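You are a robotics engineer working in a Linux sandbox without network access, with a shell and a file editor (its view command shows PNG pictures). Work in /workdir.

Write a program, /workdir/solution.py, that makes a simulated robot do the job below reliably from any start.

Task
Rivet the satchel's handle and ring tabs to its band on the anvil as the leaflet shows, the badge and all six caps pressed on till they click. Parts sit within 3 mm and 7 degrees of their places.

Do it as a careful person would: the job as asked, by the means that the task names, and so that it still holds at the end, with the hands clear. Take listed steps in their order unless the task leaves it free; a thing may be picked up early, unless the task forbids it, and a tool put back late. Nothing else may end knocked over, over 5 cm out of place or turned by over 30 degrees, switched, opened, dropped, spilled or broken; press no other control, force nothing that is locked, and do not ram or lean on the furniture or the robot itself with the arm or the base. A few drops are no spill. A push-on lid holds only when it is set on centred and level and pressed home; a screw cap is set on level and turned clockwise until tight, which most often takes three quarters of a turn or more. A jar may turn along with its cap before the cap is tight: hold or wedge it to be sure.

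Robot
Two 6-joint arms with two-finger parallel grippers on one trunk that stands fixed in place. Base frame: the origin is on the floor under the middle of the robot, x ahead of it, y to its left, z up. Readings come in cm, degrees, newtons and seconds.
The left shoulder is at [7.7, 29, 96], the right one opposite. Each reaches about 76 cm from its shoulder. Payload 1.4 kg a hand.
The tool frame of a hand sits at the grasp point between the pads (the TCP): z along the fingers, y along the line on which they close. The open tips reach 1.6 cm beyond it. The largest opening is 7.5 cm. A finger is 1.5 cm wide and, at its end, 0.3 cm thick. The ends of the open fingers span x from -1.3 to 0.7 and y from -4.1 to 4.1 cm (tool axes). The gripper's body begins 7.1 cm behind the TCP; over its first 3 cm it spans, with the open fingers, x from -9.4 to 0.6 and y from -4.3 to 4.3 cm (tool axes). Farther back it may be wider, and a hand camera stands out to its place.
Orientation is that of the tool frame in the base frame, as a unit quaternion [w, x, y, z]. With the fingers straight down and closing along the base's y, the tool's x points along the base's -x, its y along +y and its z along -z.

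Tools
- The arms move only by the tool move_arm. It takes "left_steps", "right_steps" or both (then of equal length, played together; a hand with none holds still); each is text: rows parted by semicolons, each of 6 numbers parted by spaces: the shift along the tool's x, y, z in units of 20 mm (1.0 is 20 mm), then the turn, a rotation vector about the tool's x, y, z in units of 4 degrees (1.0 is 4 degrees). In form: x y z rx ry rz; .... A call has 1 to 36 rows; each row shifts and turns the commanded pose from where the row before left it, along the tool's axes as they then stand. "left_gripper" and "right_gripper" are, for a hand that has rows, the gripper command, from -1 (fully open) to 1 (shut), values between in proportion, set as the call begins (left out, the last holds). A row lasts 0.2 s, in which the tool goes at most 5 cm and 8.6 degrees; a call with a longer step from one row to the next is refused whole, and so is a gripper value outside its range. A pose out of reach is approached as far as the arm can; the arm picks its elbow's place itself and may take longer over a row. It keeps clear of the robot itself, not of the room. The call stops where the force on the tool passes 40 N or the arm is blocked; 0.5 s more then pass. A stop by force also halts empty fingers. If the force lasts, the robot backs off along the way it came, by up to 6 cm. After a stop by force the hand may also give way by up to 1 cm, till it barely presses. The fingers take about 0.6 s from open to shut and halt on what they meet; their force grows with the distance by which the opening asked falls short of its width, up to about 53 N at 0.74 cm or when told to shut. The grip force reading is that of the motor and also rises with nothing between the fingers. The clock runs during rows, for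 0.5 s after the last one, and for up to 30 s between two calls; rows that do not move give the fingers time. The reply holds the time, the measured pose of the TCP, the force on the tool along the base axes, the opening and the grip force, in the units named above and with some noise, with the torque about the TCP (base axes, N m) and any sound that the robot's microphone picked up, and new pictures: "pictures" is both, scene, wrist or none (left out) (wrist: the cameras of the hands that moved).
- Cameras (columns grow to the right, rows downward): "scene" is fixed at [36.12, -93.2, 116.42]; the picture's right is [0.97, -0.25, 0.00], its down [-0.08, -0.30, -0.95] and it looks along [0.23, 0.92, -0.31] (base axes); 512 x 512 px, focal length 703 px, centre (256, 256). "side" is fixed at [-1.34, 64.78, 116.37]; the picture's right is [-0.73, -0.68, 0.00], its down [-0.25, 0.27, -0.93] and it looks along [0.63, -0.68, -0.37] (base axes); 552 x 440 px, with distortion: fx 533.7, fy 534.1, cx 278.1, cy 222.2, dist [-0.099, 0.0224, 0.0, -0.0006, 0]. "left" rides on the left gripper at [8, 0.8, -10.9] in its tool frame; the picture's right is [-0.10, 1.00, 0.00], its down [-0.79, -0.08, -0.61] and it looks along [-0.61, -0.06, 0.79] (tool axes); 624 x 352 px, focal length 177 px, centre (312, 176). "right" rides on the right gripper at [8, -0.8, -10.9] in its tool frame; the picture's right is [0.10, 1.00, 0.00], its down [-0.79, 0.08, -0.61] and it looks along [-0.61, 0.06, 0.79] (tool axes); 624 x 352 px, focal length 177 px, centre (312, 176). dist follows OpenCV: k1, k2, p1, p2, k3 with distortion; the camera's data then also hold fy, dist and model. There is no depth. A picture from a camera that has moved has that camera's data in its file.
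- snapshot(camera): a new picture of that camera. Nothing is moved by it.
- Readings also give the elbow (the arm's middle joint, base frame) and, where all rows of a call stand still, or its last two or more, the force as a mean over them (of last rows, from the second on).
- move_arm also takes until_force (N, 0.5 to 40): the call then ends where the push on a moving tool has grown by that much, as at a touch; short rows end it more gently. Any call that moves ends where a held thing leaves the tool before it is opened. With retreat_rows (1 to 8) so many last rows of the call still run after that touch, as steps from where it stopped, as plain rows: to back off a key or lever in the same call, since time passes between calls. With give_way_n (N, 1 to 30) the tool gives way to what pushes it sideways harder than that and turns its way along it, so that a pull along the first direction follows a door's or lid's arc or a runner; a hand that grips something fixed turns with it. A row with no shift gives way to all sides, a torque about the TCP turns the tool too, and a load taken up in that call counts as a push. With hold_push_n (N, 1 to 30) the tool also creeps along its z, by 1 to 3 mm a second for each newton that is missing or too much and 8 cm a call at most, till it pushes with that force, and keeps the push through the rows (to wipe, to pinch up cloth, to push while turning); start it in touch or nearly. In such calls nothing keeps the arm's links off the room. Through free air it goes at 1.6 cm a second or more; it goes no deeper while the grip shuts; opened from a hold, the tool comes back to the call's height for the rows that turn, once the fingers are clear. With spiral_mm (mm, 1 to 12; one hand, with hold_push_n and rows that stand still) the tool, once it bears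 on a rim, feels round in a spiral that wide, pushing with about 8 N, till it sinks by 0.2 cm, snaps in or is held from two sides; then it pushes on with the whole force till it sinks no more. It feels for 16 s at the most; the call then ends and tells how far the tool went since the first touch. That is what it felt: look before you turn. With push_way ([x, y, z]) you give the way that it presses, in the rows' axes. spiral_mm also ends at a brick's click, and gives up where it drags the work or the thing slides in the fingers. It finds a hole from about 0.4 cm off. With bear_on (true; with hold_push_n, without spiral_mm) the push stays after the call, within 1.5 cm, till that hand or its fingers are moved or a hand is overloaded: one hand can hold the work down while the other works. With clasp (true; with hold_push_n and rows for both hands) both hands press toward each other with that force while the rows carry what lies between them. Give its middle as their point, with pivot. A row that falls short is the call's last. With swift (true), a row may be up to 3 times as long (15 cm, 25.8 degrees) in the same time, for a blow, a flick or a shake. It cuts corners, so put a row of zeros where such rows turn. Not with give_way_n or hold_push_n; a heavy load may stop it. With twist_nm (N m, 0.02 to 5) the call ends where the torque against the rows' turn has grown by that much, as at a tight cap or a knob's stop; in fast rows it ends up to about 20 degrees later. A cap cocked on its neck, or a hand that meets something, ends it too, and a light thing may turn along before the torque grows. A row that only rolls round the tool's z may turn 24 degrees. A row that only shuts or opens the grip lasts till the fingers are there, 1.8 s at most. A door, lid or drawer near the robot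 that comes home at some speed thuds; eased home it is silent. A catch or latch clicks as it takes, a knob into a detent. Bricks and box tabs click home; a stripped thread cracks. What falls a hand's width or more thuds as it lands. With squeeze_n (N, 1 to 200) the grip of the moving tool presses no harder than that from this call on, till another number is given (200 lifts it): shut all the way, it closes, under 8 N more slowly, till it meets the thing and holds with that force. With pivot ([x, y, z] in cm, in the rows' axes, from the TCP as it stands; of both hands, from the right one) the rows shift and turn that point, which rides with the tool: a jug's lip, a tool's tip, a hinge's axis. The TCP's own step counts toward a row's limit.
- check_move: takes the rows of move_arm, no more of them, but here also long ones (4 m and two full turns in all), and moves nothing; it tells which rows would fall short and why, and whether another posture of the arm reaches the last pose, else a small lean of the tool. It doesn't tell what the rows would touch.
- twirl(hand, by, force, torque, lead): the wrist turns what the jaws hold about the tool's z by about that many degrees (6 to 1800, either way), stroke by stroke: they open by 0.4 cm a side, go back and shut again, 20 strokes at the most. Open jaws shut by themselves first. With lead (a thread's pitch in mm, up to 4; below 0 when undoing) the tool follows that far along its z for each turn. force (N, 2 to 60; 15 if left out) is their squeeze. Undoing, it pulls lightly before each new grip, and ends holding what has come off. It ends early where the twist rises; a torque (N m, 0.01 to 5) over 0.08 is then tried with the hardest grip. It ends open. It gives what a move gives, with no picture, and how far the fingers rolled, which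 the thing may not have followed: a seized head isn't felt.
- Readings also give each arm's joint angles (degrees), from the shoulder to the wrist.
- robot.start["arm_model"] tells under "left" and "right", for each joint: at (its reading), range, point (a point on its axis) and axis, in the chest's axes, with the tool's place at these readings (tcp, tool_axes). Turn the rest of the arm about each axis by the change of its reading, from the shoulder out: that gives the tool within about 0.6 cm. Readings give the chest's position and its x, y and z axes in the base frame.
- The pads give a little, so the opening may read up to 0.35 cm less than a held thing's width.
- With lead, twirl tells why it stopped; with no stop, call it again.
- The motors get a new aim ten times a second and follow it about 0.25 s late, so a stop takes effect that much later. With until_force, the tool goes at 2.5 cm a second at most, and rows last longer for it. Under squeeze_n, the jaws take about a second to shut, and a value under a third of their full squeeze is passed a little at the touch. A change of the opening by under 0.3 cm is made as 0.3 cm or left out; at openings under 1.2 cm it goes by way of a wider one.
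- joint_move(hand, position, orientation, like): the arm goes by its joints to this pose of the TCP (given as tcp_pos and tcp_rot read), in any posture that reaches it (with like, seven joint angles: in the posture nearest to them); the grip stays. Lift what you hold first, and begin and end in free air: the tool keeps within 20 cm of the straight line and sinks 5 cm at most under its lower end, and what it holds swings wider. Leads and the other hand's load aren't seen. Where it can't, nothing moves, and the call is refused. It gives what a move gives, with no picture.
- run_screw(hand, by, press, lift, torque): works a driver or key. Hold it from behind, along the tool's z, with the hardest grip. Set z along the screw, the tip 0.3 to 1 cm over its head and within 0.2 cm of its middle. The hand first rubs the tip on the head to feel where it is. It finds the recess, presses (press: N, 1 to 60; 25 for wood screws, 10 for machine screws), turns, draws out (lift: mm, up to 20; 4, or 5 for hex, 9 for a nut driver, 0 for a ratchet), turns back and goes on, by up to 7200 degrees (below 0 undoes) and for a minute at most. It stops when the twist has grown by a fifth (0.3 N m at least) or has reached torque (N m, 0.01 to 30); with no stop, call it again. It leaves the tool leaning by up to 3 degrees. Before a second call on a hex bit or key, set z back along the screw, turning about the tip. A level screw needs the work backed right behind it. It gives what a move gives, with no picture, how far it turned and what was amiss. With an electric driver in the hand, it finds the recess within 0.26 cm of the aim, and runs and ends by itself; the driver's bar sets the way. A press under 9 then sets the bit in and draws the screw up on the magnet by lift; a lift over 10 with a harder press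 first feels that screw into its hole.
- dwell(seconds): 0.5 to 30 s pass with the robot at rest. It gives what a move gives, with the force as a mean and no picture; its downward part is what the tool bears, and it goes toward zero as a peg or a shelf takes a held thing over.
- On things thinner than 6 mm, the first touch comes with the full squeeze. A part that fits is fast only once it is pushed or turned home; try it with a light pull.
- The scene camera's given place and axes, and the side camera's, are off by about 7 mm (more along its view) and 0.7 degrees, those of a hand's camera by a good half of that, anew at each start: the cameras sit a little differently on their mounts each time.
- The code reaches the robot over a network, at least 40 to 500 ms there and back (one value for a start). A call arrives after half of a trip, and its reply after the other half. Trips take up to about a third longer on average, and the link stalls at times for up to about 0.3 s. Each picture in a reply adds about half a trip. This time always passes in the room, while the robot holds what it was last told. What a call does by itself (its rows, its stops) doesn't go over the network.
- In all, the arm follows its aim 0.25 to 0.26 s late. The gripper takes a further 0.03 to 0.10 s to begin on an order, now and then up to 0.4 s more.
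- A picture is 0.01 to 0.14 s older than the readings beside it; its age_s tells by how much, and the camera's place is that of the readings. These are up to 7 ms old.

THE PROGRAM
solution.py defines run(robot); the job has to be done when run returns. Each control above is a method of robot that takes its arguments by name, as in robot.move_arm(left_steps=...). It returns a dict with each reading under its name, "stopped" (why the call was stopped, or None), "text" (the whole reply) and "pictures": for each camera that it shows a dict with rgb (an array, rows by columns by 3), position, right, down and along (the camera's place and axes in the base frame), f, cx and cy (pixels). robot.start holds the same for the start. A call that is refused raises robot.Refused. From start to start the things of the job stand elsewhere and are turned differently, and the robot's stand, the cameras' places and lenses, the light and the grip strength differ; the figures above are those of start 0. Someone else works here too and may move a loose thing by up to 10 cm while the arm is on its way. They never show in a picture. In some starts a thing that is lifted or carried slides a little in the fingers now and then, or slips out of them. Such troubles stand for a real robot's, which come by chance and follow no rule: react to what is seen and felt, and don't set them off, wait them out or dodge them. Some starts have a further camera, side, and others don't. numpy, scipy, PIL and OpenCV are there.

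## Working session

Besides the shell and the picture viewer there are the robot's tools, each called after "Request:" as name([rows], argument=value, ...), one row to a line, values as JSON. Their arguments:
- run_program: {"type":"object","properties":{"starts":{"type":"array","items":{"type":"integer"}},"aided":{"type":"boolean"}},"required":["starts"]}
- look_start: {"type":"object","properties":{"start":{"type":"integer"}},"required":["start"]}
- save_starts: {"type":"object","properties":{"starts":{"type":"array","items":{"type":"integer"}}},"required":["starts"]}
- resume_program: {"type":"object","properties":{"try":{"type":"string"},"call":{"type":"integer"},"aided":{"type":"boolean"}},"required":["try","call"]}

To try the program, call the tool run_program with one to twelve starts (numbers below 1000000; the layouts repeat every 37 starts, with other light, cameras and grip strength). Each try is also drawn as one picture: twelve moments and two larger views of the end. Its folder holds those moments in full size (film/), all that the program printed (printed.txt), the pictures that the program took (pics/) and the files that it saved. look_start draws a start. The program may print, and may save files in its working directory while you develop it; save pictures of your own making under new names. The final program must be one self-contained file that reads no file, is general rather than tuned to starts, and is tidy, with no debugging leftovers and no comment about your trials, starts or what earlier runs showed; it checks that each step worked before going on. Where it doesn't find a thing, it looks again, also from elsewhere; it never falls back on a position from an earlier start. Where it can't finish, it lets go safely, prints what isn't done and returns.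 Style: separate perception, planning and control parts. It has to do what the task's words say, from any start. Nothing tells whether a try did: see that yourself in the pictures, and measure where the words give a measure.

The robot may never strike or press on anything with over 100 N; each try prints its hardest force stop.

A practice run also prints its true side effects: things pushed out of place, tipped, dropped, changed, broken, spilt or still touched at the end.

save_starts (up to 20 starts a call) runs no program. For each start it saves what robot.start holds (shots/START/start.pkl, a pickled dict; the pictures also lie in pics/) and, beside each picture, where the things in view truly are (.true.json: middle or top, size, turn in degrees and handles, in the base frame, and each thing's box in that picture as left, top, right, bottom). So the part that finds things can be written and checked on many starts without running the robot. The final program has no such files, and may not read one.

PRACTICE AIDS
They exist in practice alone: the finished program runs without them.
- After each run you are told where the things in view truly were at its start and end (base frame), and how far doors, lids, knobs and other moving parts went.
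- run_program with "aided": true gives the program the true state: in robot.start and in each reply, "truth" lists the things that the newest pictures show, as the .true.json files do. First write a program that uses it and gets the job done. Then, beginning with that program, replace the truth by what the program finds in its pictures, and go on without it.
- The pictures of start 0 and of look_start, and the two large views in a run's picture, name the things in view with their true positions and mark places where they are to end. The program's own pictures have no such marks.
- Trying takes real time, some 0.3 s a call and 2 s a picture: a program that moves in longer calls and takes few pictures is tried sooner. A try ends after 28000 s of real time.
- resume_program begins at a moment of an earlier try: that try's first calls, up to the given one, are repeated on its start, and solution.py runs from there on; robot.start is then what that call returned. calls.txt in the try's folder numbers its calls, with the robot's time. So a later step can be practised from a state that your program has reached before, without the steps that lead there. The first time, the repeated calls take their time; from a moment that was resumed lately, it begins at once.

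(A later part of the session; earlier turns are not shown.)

```bash
cd /workdir && cat src/22_parts.py src/23_find.py src/24_scene.py src/25_scene.py
```

```text
# The things of the job, each with its origin in the middle of its underside.
POST_PLACES = np.array([-12.1, -9.6, -7.5, 7.5, 9.6, 12.1])  # along the anvil
ANVIL_PLATE, ANVIL_TOP, BLOCK_TOP, RACK_TOP, STAND_TOP = 0.8, 2.6, 1.2, 2.0, 1.42
DIMPLE_DEPTH, POST_HEAD, POST_LENGTH, STRIP_THICKNESS, BAND_THICKNESS, FOOT_THICKNESS = 0.2, 0.15, 1.55, 0.15, 0.3, 0.35
RING = 1.58  # from a tab's hole, which is its origin, to its ring

ANVIL = Shape("anvil", [
    Piece(prism(rectangle(14.87, 3.19, 0.1), 0, 0.6), DARK),
    Piece(prism(rectangle(14.09, 1.12), 0.6, 2.5)),
    Piece(prism(rectangle(14.09, 1.12, 0.15), 2.5), LIGHT, solid=False),
    *(Piece(prism(circle(0.36, x, y), 0.9), LIGHT, solid=False) for x in (-13.6, 13.6) for y in (-2.2, 2.2))])
BLOCK = Shape("rivet block", [Piece(prism(rectangle(6, 8, 0.2), 0, BLOCK_TOP), RED)])
RACK = Shape("rack", [
    Piece(prism(rectangle(8.9, 6.5), 0, 0.55), RED),
    *(Piece(prism(rectangle(0.45, 6.2) + (x, 0), 0.55, RACK_TOP), ANY) for x in (-5.55, 5.55))])
STAND = Shape("badge stand", [
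    Piece(prism(rectangle(2.41, 1.81), 0, 0.37), RED), Piece(prism(rectangle(0.6, 0.5), 0.37, STAND_TOP))])
STRIP = Shape("strip", [
    Piece(prism(rectangle(13.4, 1.39, 0.6), 0, STRIP_THICKNESS), ANY),
    *holes(POST_PLACES, 0.285, STRIP_THICKNESS, ANY)])
BAND = Shape("band", [
    Piece(prism(rectangle(14.2, 2.03, 1.05), 0, BAND_THICKNESS), RED),
    *holes(POST_PLACES, 0.28, BAND_THICKNESS, DARK), *holes((-1.1, 1.1), 0.2, BAND_THICKNESS, DARK)])
BADGE = Shape("badge", [
    Piece(np.vstack([prism(circle(1, count=24) * (1.96, 0.88), 0, 0.34),
                     prism(circle(1, count=24) * (1.43, 0.64), 0.66)]), GOLD),
    Piece(prism(circle(1, count=4) * (1.05, 0.45), 0.5), GREEN, solid=False)])
POST = Shape("post", [
    Piece(turned((0.53, 0), (0.53, POST_HEAD)), GOLD),
    Piece(turned((0.18, 0.05), (0.18, 1.36), (0.11, POST_LENGTH)), GOLD)])
CAP = Shape("cap", [Piece(turned((0.57, 0), (0.57, 0.65), (0.48, 0.8), (0.3, 0.89), (0.05, 0.93)), GOLD)])


def handle_pieces():
    run = np.linspace(-1, 1, 15)
    swell = np.cos(run * np.pi / 2)
    path = np.c_[6.26 * run + 0.49 * np.sin(run * np.pi), 4.46 * swell]
    feet = [Piece(prism(rectangle(2.49, 1.17, 0.6) + (x, 0), 0, FOOT_THICKNESS), DARK) for x in (-8.09, 8.09)]
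    return [*feet, *holes(POST_PLACES[1:5], 0.28, FOOT_THICKNESS, ANY), *tube(path, 0.475 + 0.385 * swell, DARK)]


def tab_pieces():
    bow = np.radians(np.linspace(0, 180, 9))
    path = np.vstack([(1.33, 0.41), np.c_[1.33 * np.cos(bow), 1.53 + 1.3 * np.sin(bow)], (-1.33, 0.41)])
    ring = [Piece(apply(pose(RING * X, 90 * Z), piece.corners), GOLD) for piece in tube(path, [0.17] * 11, GOLD)]
    roll = Piece(apply(pose((RING, 0, 0.43), 90 * X), prism(circle(0.43), -1, 1)), DARK)
    plate = Piece(prism(rectangle(1.26, 1.0, 0.4) + (0.34, 0), 0, FOOT_THICKNESS), DARK)
    return [plate, *holes([0], 0.28, FOOT_THICKNESS, ANY), roll, *ring]


HANDLE, TAB = Shape("handle", handle_pieces()), Shape("ring tab", tab_pieces())


@functools.cache
def gripper(opening, with_camera=True):
    """The gripper in the tool frame."""
    body = list(itertools.product((-9.4, 1.0), (-4.6, 4.6), (-7.1, -16)))
    camera = list(itertools.product((7.6, 10.0), (-2.0, 2.0), (-10.4, -13.6)))
    return Shape("gripper", [Piece(corners) for corners in finger_solids(opening) + [body] + [camera] * with_camera])


def ramp(values, low, high):
    return np.clip((values - low) / (high - low), 0, 1)


# How much each pixel of a view looks like a material, from 0 to 1.
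MATERIALS = {
    "light": lambda c: ramp(c("grey"), 0, 1.1),
    "gold": lambda c: ramp(c("gold"), 0.08, 0.3),
    "brown": lambda c: ramp(c("gold"), -0.04, -0.15) * ramp(c("grey"), 0.75, 0.55) * ramp(c("red"), 0.03, 0.1),
    "orange": lambda c: ramp(c("red"), 0.16, 0.22) * ramp(c("grey"), 0.45, 0.65),
    "wood": lambda c: ramp(abs(c("red") - 0.13), 0.1, 0.04) * ramp(c("gold"), -0.15, -0.05),
    "green": lambda c: ramp(c("red"), 0.0, -0.12) * ramp(c("gold"), 0.05, 0.2),
    "grey": lambda c: ramp(abs(c("red")), 0.07, 0.03) * ramp(c("grey"), 0.5, 0.75),
}


class Plan:
    """Looks down on the table: the views are laid out on a level, in cells of a fixed size."""

    def __init__(self, views, cell=0.25, low=(16, -46), high=(82, 60)):
        self.views, self.cell, self.mosaics = views, cell, {}
        self.grid = np.stack(np.meshgrid(*(np.arange(a, b, cell) for a, b in zip(low, high))), -1)

    def mosaic(self, material, height):
        """How much each cell looks like the material; near views count most."""
        if (material, height) not in self.mosaics:
            points = np.dstack([self.grid, np.full(self.grid.shape[:2], TABLE + height)])
            total = weights = 0
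            for view in self.views:
                pixels = view.project(points)
                weight = sample(view.clear, pixels, cv2.INTER_NEAREST) * norm(points - view.camera[:3, 3]) ** -3.0
                total = total + weight * sample(MATERIALS[material](view.channel), pixels)
                weights = weights + weight
            self.mosaics[material, height] = (total / np.maximum(weights, 1e-9)).astype(np.float32)
        return self.mosaics[material, height]

    def kernel(self, yaw, inside, reach):
        """A patch turned by yaw that averages over the cells where inside(along, across) holds."""
        ticks = np.arange(-int(reach / self.cell), int(reach / self.cell) + 1) * self.cell
        turned = (ticks + 1j * ticks[:, None]) * np.exp(-1j * np.radians(yaw))
        patch = inside(turned.real, turned.imag).astype(np.float32)
        return patch / patch.sum()

    def search(self, terms, yaws, reach, height=0.0, count=1):
        """The best (score, pose) pairs for a pattern of (weight, material, height, inside) terms."""
        scores = np.array([sum(weight * cv2.filter2D(self.mosaic(material, level), -1, self.kernel(yaw, inside, reach),
                                                     borderType=cv2.BORDER_REPLICATE)
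                               for weight, material, level, inside in terms) for yaw in yaws])
        best, found = scores.max(0), []
        for _ in range(count):
            cell = np.unravel_index(best.argmax(), best.shape)
            found.append((best[cell], pose((*self.grid[cell], TABLE + height), yaws[scores[:, *cell].argmax()] * Z)))
            best[norm(self.grid - self.grid[cell]) < 2.5] = -np.inf
        return found


def box(half_length, half_width, x=0.0, y=0.0):
    return lambda along, across: (abs(along - x) < half_length) & (abs(across - y) < half_width)


def rim(inner, outer):
    return lambda along, across: box(*outer)(along, across) & ~box(*inner)(along, across)


def mirrored(inside):
    return lambda along, across: inside(abs(along), abs(across))


# What each kind of thing looks like from above: terms, yaws, reach and height for Plan.search.
PATTERNS = {
    ANVIL: ([(0.5, "light", 2.6, box(13.5, 0.9)), (-2, "light", 0.8, rim((14.2, 1.3), (15, 2.9))),
             (1, "light", 0.8, rim((15.3, 3.3), (16.3, 4.3)))], np.arange(46, 135, 2), 17, 0),
    BLOCK: ([(1, "wood", 1.2, box(5.8, 7.8)), (-1, "wood", 1.2, rim((6.3, 8.3), (8, 10)))], np.arange(0, 180, 3), 13, 0),
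    BAND: ([(1, "orange", 2.3, box(14, 1.8)), (-1, "orange", 2.3, rim((14.4, 2.2), (15.6, 3.2)))],
           np.arange(-90, 90, 2), 16, RACK_TOP),
    HANDLE: ([(0.7, "brown", 0.3, mirrored(box(2.2, 1.0, 8.2))), (0.3, "brown", 4.6, box(2, 0.6)),
              (-0.7, "brown", 0.3, mirrored(lambda a, b: (a > 7) & rim((10.9, 1.5), (11.8, 2.4))(a, b)))],
             np.arange(0, 180, 3), 12.5, 0),
    TAB: ([(0.6, "brown", 0.3, box(0.9, 0.9, 0.1)), (0.3, "gold", 2.7, box(0.2, 0.7, 1.6)),
           (0.3, "gold", 1.4, lambda a, b: box(0.2, 0.2, 1.6, 1.35)(a, abs(b))),
           (-0.6, "brown", 0.3, lambda a, b: (a < 0.8) & rim((1.2, 1.3), (1.8, 1.9))(a, b))], np.arange(0, 360, 10), 2.7, 0),
    BADGE: ([(0.5, "green", 2.15, box(0.55, 0.25)), (0.5, "gold", 2.0, mirrored(box(0.3, 0.35, 1.4))),
             (-0.5, "gold", 2.0, rim((2.1, 1.1), (2.5, 1.7)))], np.arange(0, 180, 7.5), 3.1, STAND_TOP),
}


def refine(body, views, blockers=(), reaches=(3, 2, 1.5)):
    """Fits the body's pose to its outlines; returns the share of them that was found in place."""
    for reach in reaches:
        sightings = [trace(view, body, reach, blockers) for view in views]
        body.covariance = adjust(sightings, [body], tolerance=reach / 2.5)[body]
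    found = sum(np.sum(abs(sighting.linearise()[0]) < 1) for sighting in sightings)
    return found / max(sum(sighting.tried for sighting in sightings), 8)


def best_views(views, place, blockers, count, radius=0.55):
    """The views that show most of a small thing at this place, and largest."""
    probes = place + radius * np.array([X, -X, Y, -Y, Z, 0 * Z])
    merits = [np.mean(view.shows(probes) & ~hidden(view, probes, blockers)) ** 3 * view.scale(place)
              if view.shows(place) else 0 for view in views]
    return [views[i] for i in np.argsort(merits)[::-1][:count] if merits[i] > 0.3 * max(merits)]


def gold_match(body, views):
    """How well a gold body's silhouette explains the gold round it, from 1 down."""
    misfit = total = 1e-6
    bores = []
    for view in views:
        middle = apply(body.pose, body.shape.middle)
        half = int(1.25 * view.scale(middle) * norm(view.rays(view.project(middle))) + 3)
        corner = np.round(view.project(middle)) - half
        drawn = np.zeros((8 * half, 8 * half), np.uint8)
        for piece in body.shape.solids:
            fill(drawn, (view.project(apply(body.pose, piece.corners)) - corner + 0.5) * 4 - 0.5, 255)
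        drawn = cv2.resize(drawn.astype(np.float32) / 255, None, None, 0.25, 0.25, cv2.INTER_AREA)
        drawn = cv2.GaussianBlur(drawn, (0, 0), 0.8)
        pixels = np.dstack(np.meshgrid(*[np.arange(2 * half)] * 2)) + corner
        usable = sample(view.clear, pixels) * (cv2.dilate(drawn, np.ones((5, 5))) > 0.02)
        gold = np.clip((sample(view.channel("gold"), pixels) - 0.05) / 0.38, 0, 1)
        misfit, total = misfit + np.sum(usable * (gold - drawn) ** 2), total + np.sum(usable * drawn ** 2)
        if body.shape is CAP and unit(view.camera[:3, 3] - body.place) @ body.pose[:3, 2] < -0.4:
            face = apply(body.pose, np.vstack([prism(circle(0.44), 0), prism(circle(0.06), 0)]))
            ring, bore = sample(view.channel("grey"), view.project(face)).reshape(2, -1).mean(1)
            bores.append(0.4 * ((ring - bore) / max(ring, 0.1) - 0.12))
    return 1 - misfit / total + np.sum(bores) / len(views)


# Each way that a post or cap can rest: the turn of its axis from upright, the height of its
# origin, and the point of its axis that looks like its middle.
RESTS = [(POST, 0, 0.0, 0.45), (POST, 106, 0.53, 0.5), (CAP, 0, 0.0, 0.45), (CAP, 90, 0.6, 0.45),
         (CAP, 180, 0.95, 0.45)]


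def identify(place, level, views, blockers, rests=RESTS):
    """The post or cap, resting on this level, that best explains the gold at this place."""
    best = (-np.inf, None)
    for shape, tilt, height, middle in rests:
        options = []
        for yaw in np.arange(0, 360, 22.5) if tilt % 180 else [0]:
            guess = pose(turn=yaw * Z) @ pose(turn=tilt * Y)
            guess[:3, 3] = *(place - middle * guess[:3, 2])[:2], level + height
            options.append(Body(shape, guess, (1, 1, 0.03, 0, 0, 20 * (tilt % 180 > 0))))
        body = max(options, key=lambda option: gold_match(option, views))
        refine(body, views, blockers, (2, 1.5, 1.5))
        best = max(best, (gold_match(body, views) - 0.015 * (tilt > 0), body), key=lambda pair: pair[0])
    return best


def level_at(place, supports):
    """The height of the top of whatever lies under this place."""
    level = TABLE
    for body in supports:
        inward = inverse(body.pose)
        for piece in body.shape.solids:
            start, end = apply(inward, [(*place[:2], TABLE + 10), (*place[:2], TABLE)])
            level = max(level, TABLE + 10 * (1 - piece.crossed(start, end[None], 0)[0]))
    return TABLE + ANVIL_PLATE if abs(level - TABLE - 0.58) < 0.05 else level


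def find_rivets(views, supports, blockers, known=()):
    """All posts and caps that the views show, besides the known ones."""
    spots = [(view, pixel) for view in views for pixel in gold_spots(view)]
    spots.sort(key=lambda spot: -spot[0].scale(spot[0].on_level(spot[1], TABLE)))
    found, tried = [], [apply(body.pose, body.shape.middle) for body in known]
    for view, pixel in spots:
        if any(norm(view.project(place) - pixel) < 0.7 * view.scale(place) for place in tried):
            continue
        best = (0.17, None, None, None)
        for level in TABLE + np.array([0, ANVIL_PLATE, BLOCK_TOP, ANVIL_TOP]):
            place = view.on_level(pixel, level + 0.45)
            if abs(level_at(place, supports) - level) < 0.2:
                seeing = best_views(views, place, blockers, 6)
                golds = [sample(other.channel("gold"), other.project(place)) for other in seeing]
                if len(seeing) > 1 and np.percentile(golds, 30) > best[0]:
                    best = (np.percentile(golds, 30), place, level, seeing)
        _, place, level, seeing = best
        if place is not None:
            place = triangulate(seeing, place)
            tried.append(place)
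            score, body = identify(place, level, seeing, blockers)
            if score > 0.6 and all(norm(body.place - other.place) > 0.7 for other in (*found, *known)):
                body.score = score
                found.append(body)
    return found


def triangulate(views, place):
    """Moves a place on its level to the middle of the gold that the views show round it."""
    ticks = np.linspace(-0.8, 0.8, 17)
    around = np.dstack([*np.meshgrid(ticks, ticks), np.zeros((17, 17))]).reshape(-1, 3)
    for _ in range(2):
        gold = np.mean([np.clip(sample(view.channel("gold"), view.project(place + around)), 0, 0.4)
                        for view in views], 0)
        weight = np.maximum(gold - 0.5 * gold.max(), 0) + 1e-9
        place = place + weight @ around / weight.sum()
    return place




def fit_fingers(eye, views):
    """Finds where the fingers are in the camera's axes, from their dark outlines."""
    fingers = Body(None, np.eye(4), [0.4] * 3 + [0.25] * 3)
    fingers.holder = eye
    for reach in (10, 6, 3, 2, 1.5):
        sightings = []
        for view in views:
            view.clear = np.ones_like(view.clear)
            fingers.shape = Shape("fingers", [Piece(solid, DARK) for solid in finger_solids(view.opening)[:4]])
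            sightings.append(trace(view, fingers, reach))
            sightings[-1].noise = np.where(sightings[-1].points[:, 2] > -3, sightings[-1].noise, np.inf)
        adjust(sightings, [fingers], tolerance=reach / 2.5)
    eye.grip = eye.grip @ fingers.pose
    for view in views:
        view.update()
        view.clear = view.beside_gripper()


class Scene:
    """What is known to be where: fixtures, loose parts, and the parts already in their places."""

    def __init__(self):
        self.anvil = None
        self.fixtures, self.loose, self.placed = [], [], []

    def bodies(self, *excepted):
        return [body for body in self.fixtures + self.loose + self.placed if body not in excepted]

    def standing(self, *excepted):
        return [body for body in self.bodies(*excepted) if body.holder is None]

    def on_anvil(self, along=0.0, height=0.0, yaw=0.0):
        return self.anvil.pose @ pose((along, 0, ANVIL_TOP + height), yaw * Z)


def match_of(sighting):
    """The share of an outline that was found where the body's pose puts it."""
    return np.sum(abs(sighting.linearise()[0]) < 1) / max(sighting.tried, 8)


class Watch:
    """The views of one approach, fitted together with everything that they show."""

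    def __init__(self, scene):
        self.scene, self.views, self.sightings = scene, [], []
        self.free = scene.standing(scene.anvil)
        for body in self.free:
            body.expect((0.12, 0.12, 0.01, 0, 0, 0 if body.shape in (POST, CAP) else 0.4))

    def add(self, view):
        blockers = self.scene.bodies()
        shown = [self.scene.anvil] + [
            body for body in self.free if body.holder is None and (
                body.shape.radius > 5 or view.shows(body.place) and view.scale(body.place) > 5.5)]
        self.views.append(view)
        for reach in (3, 2, 1.5):
            fresh = [trace(view, body, reach, blockers) for body in shown]
            fresh = [sighting for sighting in fresh if len(sighting.points) > max(0.4 * sighting.tried, 2)]
            shown = [sighting.body for sighting in fresh]
            seen = [body for body in self.free if any(s.body is body for s in self.sightings + fresh)]
            adjust(self.sightings + fresh, seen, self.views, tolerance=reach / 2.5)
        self.sightings += fresh
        return view

    def forget(self, body):
        """Leaves a body out from now on, because it is about to be moved."""
        self.free = [other for other in self.free if other is not body]
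        self.sightings = [sighting for sighting in self.sightings if sighting.body is not body]
```

```bash
cd /workdir && cat src/30_plan.py src/40_arm.py
```

```text
# =============================================================================================
# Planning
# =============================================================================================

TIP_CORNERS = np.array([-0.52, 0.7])  # the x of the two corners of a finger's tip


class Grasp:
    """A pose of the fingers on a part, the width that they hold, and how far they open for it."""

    def __init__(self, fingers, width, opening, cost=0.0):
        self.fingers, self.width, self.opening, self.cost = fingers, width, opening, cost
        self.point = apply(fingers, FINGER_END * Z)


def pinch(point, yaw, tilt, pad_x, pad_height=0.0, lean=0.0):
    """The pose of fingers that have this point of their pads at the given point."""
    return pointing(point, yaw, tilt, lean) @ pose((-pad_x, 0, pad_height - FINGER_END))


def pinch_down_to(level, along, yaw, tilt, lean=0.0):
    """The pose of fingers whose lowest corner is on this level, beside the given x."""
    pad_x = np.interp(tilt, (-15, 5), (0.0, 0.35))
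    rise = np.max((TIP_CORNERS - pad_x) * np.sin(np.radians(tilt)))
    return pinch((along, 0, level + rise), yaw, tilt, pad_x, 0, lean)


def tilt_cost(tilt):
    return ((tilt - 5) / 30) ** 2


@functools.cache
def grasps_of(shape):
    """The ways to hold a part for putting it in its place."""
    tilts, round_about = np.arange(-15, 46, 5), np.arange(0, 360, 15)
    if shape is POST:
        return [Grasp(pinch_down_to(0.62, 0, yaw, tilt), 0.36, 1.8, tilt_cost(tilt))
                for yaw in round_about for tilt in tilts]
    if shape is CAP:
        return [Grasp(pinch_down_to(0.14, 0, yaw, tilt), 1.14, 2.3, tilt_cost(tilt))
                for yaw in round_about for tilt in tilts]
    if shape in (STRIP, BAND):
        width = np.ptp(shape.corners[:, 1])
        return [Grasp(pinch_down_to(-0.45, along, yaw, tilt), width, width + 1.4, tilt_cost(tilt) + (along / 5) ** 2)
                for yaw in (0, 180) for tilt in tilts for along in np.arange(-11, 11.1)]
    if shape is HANDLE:
        return [Grasp(pinch((0, 0, 4.46), yaw, tilt, 0, 0.9, lean), 1.72, 3.6, tilt_cost(tilt) + (lean / 20) ** 2)
                for yaw in (0, 180) for tilt in tilts for lean in np.arange(-45, 46, 7.5)]
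    if shape is TAB:
        return ([Grasp(pinch((RING, 0, 1.7), yaw, tilt, 0.1), 0.34, 1.8, tilt_cost(tilt))
                 for yaw in (-90, 90) for tilt in tilts]
                + [Grasp(pinch_down_to(0.45, RING, yaw, tilt), 3.0, 4.4, 1 + tilt_cost(tilt))
                   for yaw in (0, 180) for tilt in tilts])
    return [Grasp(pinch_down_to(-0.12, 0, yaw, tilt), width, width + 1.4, cost + tilt_cost(tilt))
            for yaws, width, cost in (((0, 180), 1.76, 0), ((-90, 90), 3.92, 3)) for yaw in yaws for tilt in tilts]


def clearance(fingers, opening, obstacles):
    """The least gap between the gripper and the obstacles, up to 1.5 cm."""
    hand = gripper(round(opening, 1))
    edges = apply(fingers, hand.edges)
    gap = 1.5
    for body in obstacles:
        near = edges[norm(edges - apply(body.pose, body.shape.middle)) < body.shape.radius + 1.5]
        if len(near):
            gap = min(gap, body.shape.distance(apply(inverse(body.pose), near)),
                      hand.distance(apply(inverse(fingers) @ body.pose, body.shape.edges)))
    return gap


def strain(eye, fingers):
    """How awkward each of these poses is for the arm; infinite where it is out of reach."""
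    kinematics = eye.kinematics
    cost = 0
    for rise in (0, 2.5):
        joints = kinematics.joints(shifted(fingers, rise * Z - eye.errors[16:])) - eye.errors[:6]
        room = kinematics.margins(joints) - [5, 5, 16, 4, 4, 4]
        cost = cost + np.where(room.min(-1) > 0, np.sum(np.maximum(1 - room / [15, 15, 40, 15, 15, 15], 0) ** 2
                                                        * [1, 1, 2.5, 1, 1, 1], -1), np.inf)
    corners = gripper(2.0).corners
    heights = fingers[..., 2, :3] @ corners.T + fingers[..., 2, 3:] - TABLE
    wanted = np.interp(FINGER_END - corners[:, 2], (0, 6), (0.08, 0.45))
    return np.where(np.all(heights > wanted, -1), cost, np.inf)


class Transfer:
    """One carry of a part: the hand, its grasp, and the pose at which it lets go."""

    def __init__(self, eye, grasp, goal, cost):
        self.eye, self.grasp, self.goal, self.cost = eye, grasp, goal, cost


def transfers(eyes, start, goals, grasps, obstacles, goal_costs=0):
    """Yields the ways to carry a part from start to one of the goals, about the best first."""
    crowdings = {}

    def crowding(fingers, opening):
        key = opening, fingers.round(2).tobytes()
        if key not in crowdings:
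            gap = min(clearance(shifted(fingers, rise * Z), opening, obstacles) for rise in (0, 1.2))
            crowdings[key] = 6 * max(1 - gap / 0.6, 0) ** 2 if gap > 0.02 else np.inf
        return crowdings[key]

    options = []
    for eye in eyes:
        holds = np.array([grasp.fingers for grasp in grasps])
        costs = strain(eye, start @ holds) + [grasp.cost for grasp in grasps]
        usable = np.flatnonzero(np.isfinite(costs))
        costs = costs[usable] + strain(eye, np.array(goals)[:, None] @ holds[usable]) + np.reshape(goal_costs, (-1, 1))
        options += [(costs[k, j], eye, grasps[usable[j]], goals[k]) for k, j in np.argwhere(np.isfinite(costs))]
    options.sort(key=lambda option: option[0])
    waiting = []
    for cost, eye, grasp, goal in options:
        while waiting and waiting[-1].cost <= cost:
            yield waiting.pop()
        cost += crowding(start @ grasp.fingers, grasp.opening)
        if np.isfinite(cost):
            cost += crowding(goal @ grasp.fingers, grasp.width + 0.3)
        if np.isfinite(cost):
            waiting = sorted([*waiting, Transfer(eye, grasp, goal, cost)], key=lambda transfer: -transfer.cost)
    yield from reversed(waiting)


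# =============================================================================================
# Control
# =============================================================================================

SIDEWAYS = np.array([1, 1, 0, 0, 0, 0])


class Arm:
    """Moves one arm. Targets are true poses of the fingers; the aim is what the motors are told."""

    COMPLIANCE = np.array([0.65, 0.65, 0.67, 4.9, 4.7, 4.7])  # degrees per N m
    TRAVEL_HEIGHT = TABLE + 12.0

    def __init__(self, robot, hand):
        self.robot, self.hand = robot, hand
        self.eye = Eye(hand, robot.start)
        self.kinematics = self.eye.kinematics
        self.drift = np.zeros(6)  # the slack of the joints in the latest picture
        self.clicks = 0
        self.note(robot.start)
        self.aim = self.kinematics.tool(self.joints)

    def note(self, reply):
        self.reply = reply
        self.joints = self.kinematics.joints(read_tool(reply, self.hand))
        self.opening = reply[self.hand + "_grip_width"]
        self.force = np.array(reply.get(self.hand + "_mean force", reply[self.hand + "_ft_force"]))
        self.clicks += "click" in reply.get("text", "")

    @property
    def fingers(self):
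        return self.eye.fingers(self.joints + self.drift)

    def command(self, target):
        """The aim at which an arm without friction would have its fingers at the target."""
        return self.kinematics.tool(self.eye.joints_for(target) - self.drift)

    def row(self, aim):
        """The row that takes the aim there, rounded as the robot rounds it."""
        step = inverse(self.aim) @ aim
        shift, turn = step[:3, 3].round(2), turn_of(step).round(2)
        if max(norm(shift), norm(turn)) < 0.025:
            return "0 0 0 0 0 0"
        self.aim = self.aim @ pose(shift, turn)
        return " ".join("%g" % value for value in np.r_[shift / 2, turn / 4])

    def play(self, aims, rest=2, opening=None, look=False, **options):
        """Plays the aims, one a row, and rests for some rows; tells whether all were played."""
        aims = [*aims, *[aims[-1] if aims else self.aim] * rest]
        if opening is not None:
            options[self.hand + "_gripper"] = float(np.clip(1 - opening / 3.75, -1, 1))
        for first in range(0, len(aims), 36):
            if look and first + 36 >= len(aims):
                options["pictures"] = "wrist"
            options[self.hand + "_steps"] = ";".join(self.row(aim) for aim in aims[first:first + 36])
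            self.note(self.robot.move_arm(**options))
            if self.reply["stopped"] or "out of reach" in self.reply["text"]:
                self.follow()
                return False
        return True

    def follow(self, gain=1.0):
        """Counts the aim as being where the arm is, so that later moves make up for its lag."""
        self.aim = nudged(self.aim, gain * twist_between(self.aim, self.kinematics.tool(self.joints)))

    def way(self, start, end, pace=3.0):
        """Aims that lead from start to end with all joints turning evenly; pace is in cm a row."""
        first, last = self.kinematics.joints(start), self.kinematics.joints(end)
        twist = twist_between(start, end)
        count = int(max(norm(twist[:3]) / pace, norm(twist[3:]) / 5.5, abs(last - first).max() / 5.5)) + 1
        return [self.kinematics.tool(first + (last - first) * (k + 1) / count) for k in range(count)]

    def line(self, start, end, pace=1.0):
        """Aims that lead from start to end in a straight line."""
        twist = twist_between(start, end)
        count = int(max(norm(twist[:3]) / pace, norm(twist[3:]) / 5)) + 1
        return [nudged(start, twist * (k + 1) / count) for k in range(count)]

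    def raised(self, aim, height):
        """The aim lifted to at least this height, and drawn in if that is out of reach."""
        aim = shifted(aim, max(height - aim[2, 3], 0) * Z)
        inward = unit((self.kinematics.base - aim[:3, 3]) * [1, 1, 0])
        for _ in range(40):
            if self.kinematics.joints(aim)[2] > 30:
                break
            aim = shifted(aim, 0.25 * inward)
        return aim

    def travel(self, target, height=TRAVEL_HEIGHT, **options):
        """Goes up, across and down to the target."""
        end = self.command(target)
        if norm(end[:2, 3] - self.aim[:2, 3]) < 1.5 and norm(turn_of(end @ inverse(self.aim))) < 8:
            return self.play(self.line(self.aim, end), **options)
        up, over = self.raised(self.aim, height), self.raised(end, height)
        across = [self.raised(aim, height) for aim in self.way(up, over)]
        return self.play(self.line(self.aim, up, 2.0) + across + self.line(over, end, 1.5), **options)

    def reach(self, target, gain=0.0, pace=0.5, **options):
        """Goes straight to the target, making up for this share of the present lag."""
        self.follow(gain)
        return self.play(self.line(self.aim, self.command(target), pace), **options)

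    def settle(self, target, points, across, height=0.08, tries=8):
        """Shifts about until points of the tool frame are near their places at the target."""
        for attempt in range(tries + 1):
            errors = apply(self.fingers, points) - apply(target, points)
            slack = 1 + 0.1 * attempt
            if norm(errors[:, :2]).max() < across * slack and abs(errors[:, 2]).max() < height * slack:
                return True
            if attempt < tries:
                self.reach(target, 0.5)
        return False

    def lift(self, height, **options):
        return self.play(self.line(self.aim, shifted(self.aim, height * Z), 0.5), **options)

    def grip(self, opening, squeeze=200, **options):
        """Shuts or opens the fingers and gives them time."""
        self.play([], rest=8 if opening == 0 else 4, opening=opening, squeeze_n=squeeze, **options)

    def pushing(self, target, point, force):
        """The aim at which the fingers stay at the target while they push down on a point."""
        joints = self.eye.joints_for(target) - self.drift
        _, axes, pivots = self.kinematics.chain(joints)
        torques = np.cross(axes, point - self.eye.errors[16:] - pivots) @ (-0.01 * force * Z)
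        return self.kinematics.tool(joints + self.COMPLIANCE * torques)

    def touch(self, target, point, force=1.6, clear=0.3, **options):
        """Hops onto the target and leans on it lightly; returns how far off the point then is."""
        held = apply(inverse(target), point)
        above, down = self.command(shifted(target, clear * Z)), self.command(target)
        rise = shifted(self.aim, max(above[2, 3] + 0.2 - self.aim[2, 3], 0) * Z)
        self.play([rise, *self.line(rise, above, 0.4), *self.line(above, down, 0.2),
                   *self.line(down, self.pushing(target, point, force), 0.25)], **options)
        return apply(self.fingers, held) - point

    def allow_for(self, error):
        """Makes later moves end this much less far sideways."""
        self.aim = shifted(self.aim, error * [1, 1, 0])

    def view(self):
        if self.hand not in self.reply["pictures"]:
            self.play([], rest=1, look=True)
        return View(self.eye, self.reply)
```

```bash
cd /workdir && cat src/50_job.py dev/harness.py dev/xlib.py dev/x1.py dev/x2.py
```

```text
# =============================================================================================
# The job
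# =============================================================================================

ROUND = (POST, CAP)


class Hands:
    """Takes parts up and sets them down, with the pictures guiding the arms."""

    def __init__(self, robot, scene):
        self.scene = scene
        self.arms = {hand: Arm(robot, hand) for hand in ("right", "left")}
        self.arm = self.watch = None

    def use(self, eye):
        """Makes this eye's arm the working one, and takes the other out of its way."""
        if self.arm is not None and self.arm.eye is not eye:
            side = -self.arm.kinematics.sign
            self.arm.travel(pointing((24, 42 * side, 98), 20 * side))
        self.arm = self.arms[eye.hand]
        return self.arm

    def see(self):
        view = self.arm.view(); t0=_time.process_time(), _time.time()
        self.watch.add(view); TT.append((_time.process_time()-t0[0], _time.time()-t0[1]))
        self.arm.drift = view.slack.copy()
        VV.append(view)
        return view

    def visit(self, target, unsure=(), **options):
        """Goes to the target and has a first look from there."""
        self.arm.travel(target, look=True, **options)
        self.watch = Watch(self.scene)
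        for body in unsure:
            self.watch.forget(body)
        return self.see()

    def pick(self, body, transfer):
        arm, grasp = self.use(transfer.eye), transfer.grasp
        turn = 0 if body.shape in ROUND else 4

        def above(height):
            return shifted(body.pose @ grasp.fingers, height * Z)

        p0 = body.pose.copy()
        views = [self.visit(above(3), [body], opening=grasp.opening)]
        body.expect((1, 1, 0.02, 0, 0, turn))
        q = refine(body, views, self.scene.bodies(), (6, 4, 3, 2, 1.5))
        arm.reach(above(2), 1)
        arm.reach(above(1.2), 0.6, look=True)
        views.append(self.see())
        q2 = refine(body, views, self.scene.bodies(), (2, 1.5))
        arm.reach(above(0.5), 0.5)
        arm.reach(above(0), 0.4)
        arm.settle(above(0), [FINGER_END * Z], 0.12)
        f0 = arm.fingers; j0 = arm.joints
        print(' at grasp q %.2f %.2f' % (q, q2), twist_between(p0, body.pose), 'err', twist_between(above(0), f0))
        arm.grip(0, 30, look=True)
        view = self.see()
        held = inverse(view.fingers) @ body.pose
        body.pose = shifted(held, -apply(held, grasp.point)[1] * Y)
        body.holder = arm.eye
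        print(' shut w', arm.opening, 'moved', arm.joints - j0, 'vs plan', twist_between(inverse(grasp.fingers), body.pose), said(arm))
        self.check_hold(body, view)
        arm.lift(2.5, look=True)
        self.check_hold(body, self.see())

    def check_hold(self, body, view):
        p0 = body.pose.copy()
        body.expect((0.1, 0.03, 0.06, 1, 2, 0) if body.shape in ROUND else (0.2, 0.2, 0.2, 2, 2, 2))
        q = refine(body, [view], self.scene.bodies(), (3, 2, 1.5))
        print('  in hand q %.2f' % q, twist_between(p0, body.pose), 'w', self.arm.opening)

    def carrying(self, body, transfer, goal):
        """The pose of the fingers that brings the held body to the goal."""
        fingers = goal @ inverse(body.pose)
        if body.shape in ROUND:
            spin = turn_of(transfer.goal @ transfer.grasp.fingers @ inverse(fingers)) @ goal[:3, 2]
            fingers = goal @ pose(turn=spin * Z) @ inverse(body.pose)
        return fingers

    def hover(self, body, transfer, goal, height, points, tolerance):
        """Brings the held body to this height over goal(), lined up to the tolerance."""
        arm = self.arm

        def above(extra):
            return self.carrying(body, transfer, shifted(goal(), (height + extra) * Z))

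        for step, extra in enumerate((1.0, 0.6, 0.3)):
            arm.reach(above(extra), 1 / (step + 1), look=step == 2)
        self.check_hold(body, self.see())
        for k in range(4):
            n = arm.robot.n
            arm.settle(above(0), apply(body.pose, points), tolerance, 0.12)
            self.check_hold(body, self.see())
            errors = apply(arm.fingers @ body.pose, points) - apply(shifted(goal(), height * Z), points)
            print('  hover calls', arm.robot.n - n, 'errors', errors.ravel(), 'F', arm.force, 'drift', arm.drift)
            if norm(errors[:, :2]).max() < 1.5 * tolerance:
                break

    def come_down(self, body, transfer, goal):
        """Brings the held body down to the goal in short steps, learning the arm's lag."""
        for step, extra in enumerate((1.0, 0.5, 0.0)):
            self.arm.reach(self.carrying(body, transfer, shifted(goal, extra * Z)), 1 / (step + 1))

    def touch(self, body, transfer, goal, **options):
        """Sets the held body down lightly at the goal; returns where it got to, from the goal."""
        error = self.arm.touch(self.carrying(body, transfer, goal), goal[:3, 3], **options)
        self.arm.allow_for(0.5 * error)
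        print('   touch', error, self.arm.force)
        return error

    def trust_level(self, body, level):
        """Slides the held body along the camera's line of sight until its origin is on this level."""
        fingers = self.arm.fingers
        place = apply(fingers, body.place)
        ray = place - (fingers @ inverse(self.arm.eye.grip))[:3, 3]
        shift = ray * np.clip(level - place[2], -0.3, 0.3) / min(ray[2], -0.35 * norm(ray))
        print('   ray shift', shift)
        body.pose = shifted(body.pose, (*shift[:2], level - place[2]) @ fingers[:3, :3])

    def seat_post(self, post, transfer):
        """Feels for the dimple: a post that is in it stands lower than one on its rim."""
        rim = shifted(transfer.goal, DIMPLE_DEPTH * Z)
        inward = self.scene.anvil.pose[:3, 0] * np.sign((self.scene.anvil.place - rim[:3, 3]) @ self.scene.anvil.pose[:3, 0])
        beside = shifted(rim, 0.45 * inward)
        self.come_down(post, transfer, shifted(beside, 0.6 * Z))
        self.touch(post, transfer, beside, force=2.2, look=True)
        self.check_hold(post, self.see())
        self.trust_level(post, rim[2, 3])
        for attempt in range(16):
            offset = 0.045 * np.sqrt(attempt) * np.array([np.cos(2.4 * attempt), np.sin(2.4 * attempt), 0])
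            if self.touch(post, transfer, shifted(rim, offset), force=2.2)[2] < -0.55 * DIMPLE_DEPTH:
                return True
        return False

    def let_go(self, body, transfer):
        arm = self.arm
        body.pose, body.holder = arm.fingers @ body.pose, None
        arm.reach(shifted(arm.fingers, 0.1 * Z), opening=transfer.grasp.width + 0.9, rest=3)
        arm.lift(3, look=True)
        return self.see()

    def view_poses(self, place):
        """Poses from which the working arm's camera gets a near look at a place, easiest first."""
        eye = self.arm.eye
        poses = np.array([pinch(place + 4.5 * Z, yaw, tilt, 0.5) for yaw in range(0, 360, 15) for tilt in range(0, 41, 10)])
        costs = strain(eye, poses) + (1 + poses[:, 2, 2]) * 6
        return [poses[k] for k in np.argsort(costs) if np.isfinite(costs[k])]

    def second_look(self, place, first):
        sight = unit(place - first.camera[:3, 3])
        poses = self.view_poses(place)
        target = next((p for p in poses if angle_between(place - (p @ inverse(self.arm.eye.grip))[:3, 3], sight) > 35), poses[0])
        self.arm.travel(target, target[2, 3], opening=5, look=True)
        return self.see()

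# ---- dev harness ----
import pickle as _pk, os as _os, time as _time, traceback as _tb, glob as _glob
np.set_printoptions(precision=2,suppress=True,linewidth=200)
class Recorder:
    def __init__(s, robot, n0=0):
        s.r = robot; s.start = robot.start; s.Refused = robot.Refused; s.log = [('start', {}, s.slim(robot.start))]; s.n=n0
    def slim(s, o):
        o = dict(o); o['pictures'] = {k: dict(v, rgb=cv2.imencode('.png', v['rgb'])[1]) for k, v in o.get('pictures', {}).items()}
        return o
    def __getattr__(s, name):
        if name.startswith('__'): raise AttributeError(name)
        f = getattr(s.r, name)
        def call(**k):
            s.n+=1
            try: o = f(**k)
            except s.Refused as e:
                s.log.append((name, k, {'refused': str(e)})); raise
            s.log.append((name, k, s.slim(o))); return o
        return call
    def save(s): _pk.dump(s.log, open('log.pkl', 'wb'))
def _shapes(): return {k:v for k,v in globals().items() if isinstance(v,Shape) and k.isupper()}
class _P(_pk.Pickler):
    def persistent_id(s,o):
        if isinstance(o,Shape):
            for k,v in _shapes().items():
                if v is o: return ('shape',k)
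        if isinstance(o,type) and globals().get(o.__name__) is o and o.__module__==Eye.__module__: return ('class',o.__name__)
        if isinstance(o,Recorder): return ('robot',)
        if isinstance(o,np.ndarray) and o.shape[:2]==(352,624):
            if o.dtype!=np.uint8: return ('none',)
            return ('png',id(o),cv2.imencode('.png',o)[1].tobytes())
        if isinstance(o,np.ndarray) and o.size>300000: return ('none',)
def dump(obj,f): _P(open(f,'wb')).dump(obj)
def load(f,robot=None):
    class U(_pk.Unpickler):
        def persistent_load(s,p):
            if p[0] in('shape','class'): return globals()[p[1]]
            if p[0]=='png': return cv2.imdecode(np.frombuffer(p[2],np.uint8),-1)
            return robot if p[0]=='robot' else None
    return U(open(f,'rb')).load()
View.__getstate__=lambda s:dict(s.__dict__,channels={})
def resume(robot,f):
    robot=Recorder(robot); S=load('/workdir/runs/'+f,robot); robot.n=S['n']; return robot,S
def reaching(arm,place,tilt,roll=0): return pointing(place,heading(np.asarray(place)-arm.kinematics.base),tilt)@pose(turn=roll*Z)
def tips(F,x=0.0,h=0.0): return F@pose((-x,0,-(FINGER_END-h)))
def said(a): return [l for l in a.reply['text'].split('\n') if not l.startswith(('left','right','chest','time')) or 'reach' in l]
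import builtins as _b
def dprint(*a,**k):
    with open('dev.txt','a') as f: _b.print(*a,file=f,**k)
print=dprint
VV=[]
def TR(a,name,near):
    L=[t for t in a.reply.get('truth',[]) if name in t['name']]
    if not L: return None
    t=min(L,key=lambda t:norm(np.array(t['centre'])-near)); return t['centre'],t.get('yaw'),t.get('tilt')
def from11(robot):
    robot,S=resume(robot,'011_start4/state.pkl'); sc=Scene(); B=S['B']; sc.anvil=B[0]; sc.fixtures=[B[0],B[1],B[8],B[9]]; sc.loose=B[2:8]+S['R']+[Body(POST,pose((50.5,-26.6,74)))]
    for b in S['R']: b.pose[2,3]=level_at(b.place,B[:2])
    H=Hands.__new__(Hands); H.scene=sc; H.arm=H.watch=None; H.arms=S['A']
    for a in H.arms.values(): a.clicks=0
    return robot,H
def save(robot,H,f='state.pkl'): w,H.watch=H.watch,None; dump(dict(H=H,n=robot.n),f); H.watch=w; print('saved',f,'call',robot.n)
def plan(H,b,goals,grasps=None):
    t=next(transfers([a.eye for a in H.arms.values()],b.pose,goals,grasps or grasps_of(b.shape),H.scene.standing(b)),None)
    if t is None: print('NO PLAN',b.shape.name,b.place); return
    G=b.pose@t.grasp.fingers; print('PLAN',b.shape.name,b.place,t.eye.hand,'cost %.1f tilt %.0f az %.0f ->%.0f'%(t.cost,angle_between(G[:3,2],-Z),heading(G[:3,1])-90,heading((t.goal@t.grasp.fingers)[:3,1])-90),t.grasp.point); return t
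TT=[]
def post(H,b,u):
    sc=H.scene
    for k in range(1):
        t=plan(H,b,[sc.on_anvil(u,-DIMPLE_DEPTH,y) for y in range(0,360,15)])
        if t is None: return False
        H.pick(b,t); H.check_hold(b,H.visit(H.carrying(b,t,shifted(t.goal,2.5*Z)))); H.seat_post(b,t)
        vs=[H.let_go(b,t)]; b.pose=t.goal.copy(); b.expect((.3,.3,.02,8,8,0)); q=refine(b,vs,sc.bodies(),(4,3,2,1.5,1.5))
        e=twist_between(t.goal,b.pose); tip=apply(b.pose,1.5*Z)-t.goal[:3,3]; print(' RESULT q %.2f'%q,e,'tip',tip[:2],TR(H.arm,'post',b.place),t.goal[:2,3],'call',H.arm.robot.n,np.mean(TT,0))
    sc.loose.remove(b); sc.placed.append(b); return True

TOUR={'right':[(30,-20,96,20,0,0),(40,-10,92,10,0,0),(48,-13,89,20,14,0),(42,-10,87,70,5,0),(42,-27,88,80,5,0),(36,-18,90,30,0,24),(36,-16,89,20,0,-24),(38,-14,88,-45,0,0),(25,-12,88,0,-8,0),(27,-28,88,-10,0,0)],
      'left':[(30,18,96,-20,0,0),(40,10,92,-10,0,0),(48,13,89,-20,14,0),(42,10,87,-70,5,0),(44,29,88,-70,5,0),(36,18,90,-30,0,-24),(36,16,89,-20,0,24),(38,20,88,45,0,0),(25,12,88,0,-8,0),(29,32,88,10,0,0)]}
def park(a): a.play(a.way(pointing((24,42*-a.kinematics.sign,98),20*-a.kinematics.sign)))
def run(robot):
    robot=Recorder(robot)
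    A={h:Arm(robot,h) for h in('left','right')}; V=[]; park(A['left'])
    for h in('right','left'):
        a=A[h]
        for x,y,z,*r in TOUR[h]:
            T=pointing((x,y,z),*r); a.play(a.way(T)+[T]*2,look=True); V.append(a.view())
        park(a); fit_fingers(a.eye,V[-10:])
    eyes=[a.eye for a in A.values()]; flat=(1,1,0,0,0,4)
    marks,S=calibrate_on_spots(V); an=Body(ANVIL,Plan(V,.25,(22,-36),(72,42)).search(*PATTERNS[ANVIL])[0][1],flat); refine(an,V,reaches=(4,3))
    for r in (3,2,1.5): adjust(S+[trace(v,an,r,noise=1) for v in V],[an]+marks,V,eyes,tolerance=r/3)
    P=Plan(V,.2); B=[an]
    for sh,n in((BLOCK,1),(BAND,1),(HANDLE,1),(TAB,2),(BADGE,1)):
        for sc,F in P.search(*PATTERNS[sh],n): B.append(Body(sh,F,flat))
    band=B[2].pose; side=np.sign(band[1,1]); B[6].pose[2,3]=75.42; B[6].expect(flat); badge=B[6].pose
    B+=[Body(STRIP,band@pose((0,6.7*side,0)),flat),Body(RACK,band@pose((0,3.25*side,-2)),flat),Body(STAND,badge@pose((0,0,-1.42)),flat)]
    for b in B[1:]: refine(b,V,B,(4,3,2))
    big=[B[0],B[1],B[2],B[3],B[7]]
    for r in (2,1.5): adjust(S+[trace(v,b,r,B,noise=1) for v in V for b in big],big+marks,V,eyes,tolerance=r/3)
    for b in B[4:7]+B[8:]: refine(b,V,B,(2,1.5))
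    R=find_rivets(V,B[:2],B[:8])
    for b in B+R: print(b.shape.name,b.place,round(heading(b.pose[:3,0])),round(b.pose[2,2],1))
    dump(dict(A=A,V=V,B=B,R=R,n=robot.n),'state.pkl'); print('n',robot.n)
    robot.save()
def run(robot):
    robot,H=from11(robot); sc=H.scene
    try:
        for u in POST_PLACES[::-1]:
            for b in sorted([b for b in sc.loose if b.shape is POST],key=lambda b:norm(b.place-sc.on_anvil(u)[:3,3])):
                if post(H,b,u): break
    finally: dump(VV,'views.pkl'); save(robot,H)
```

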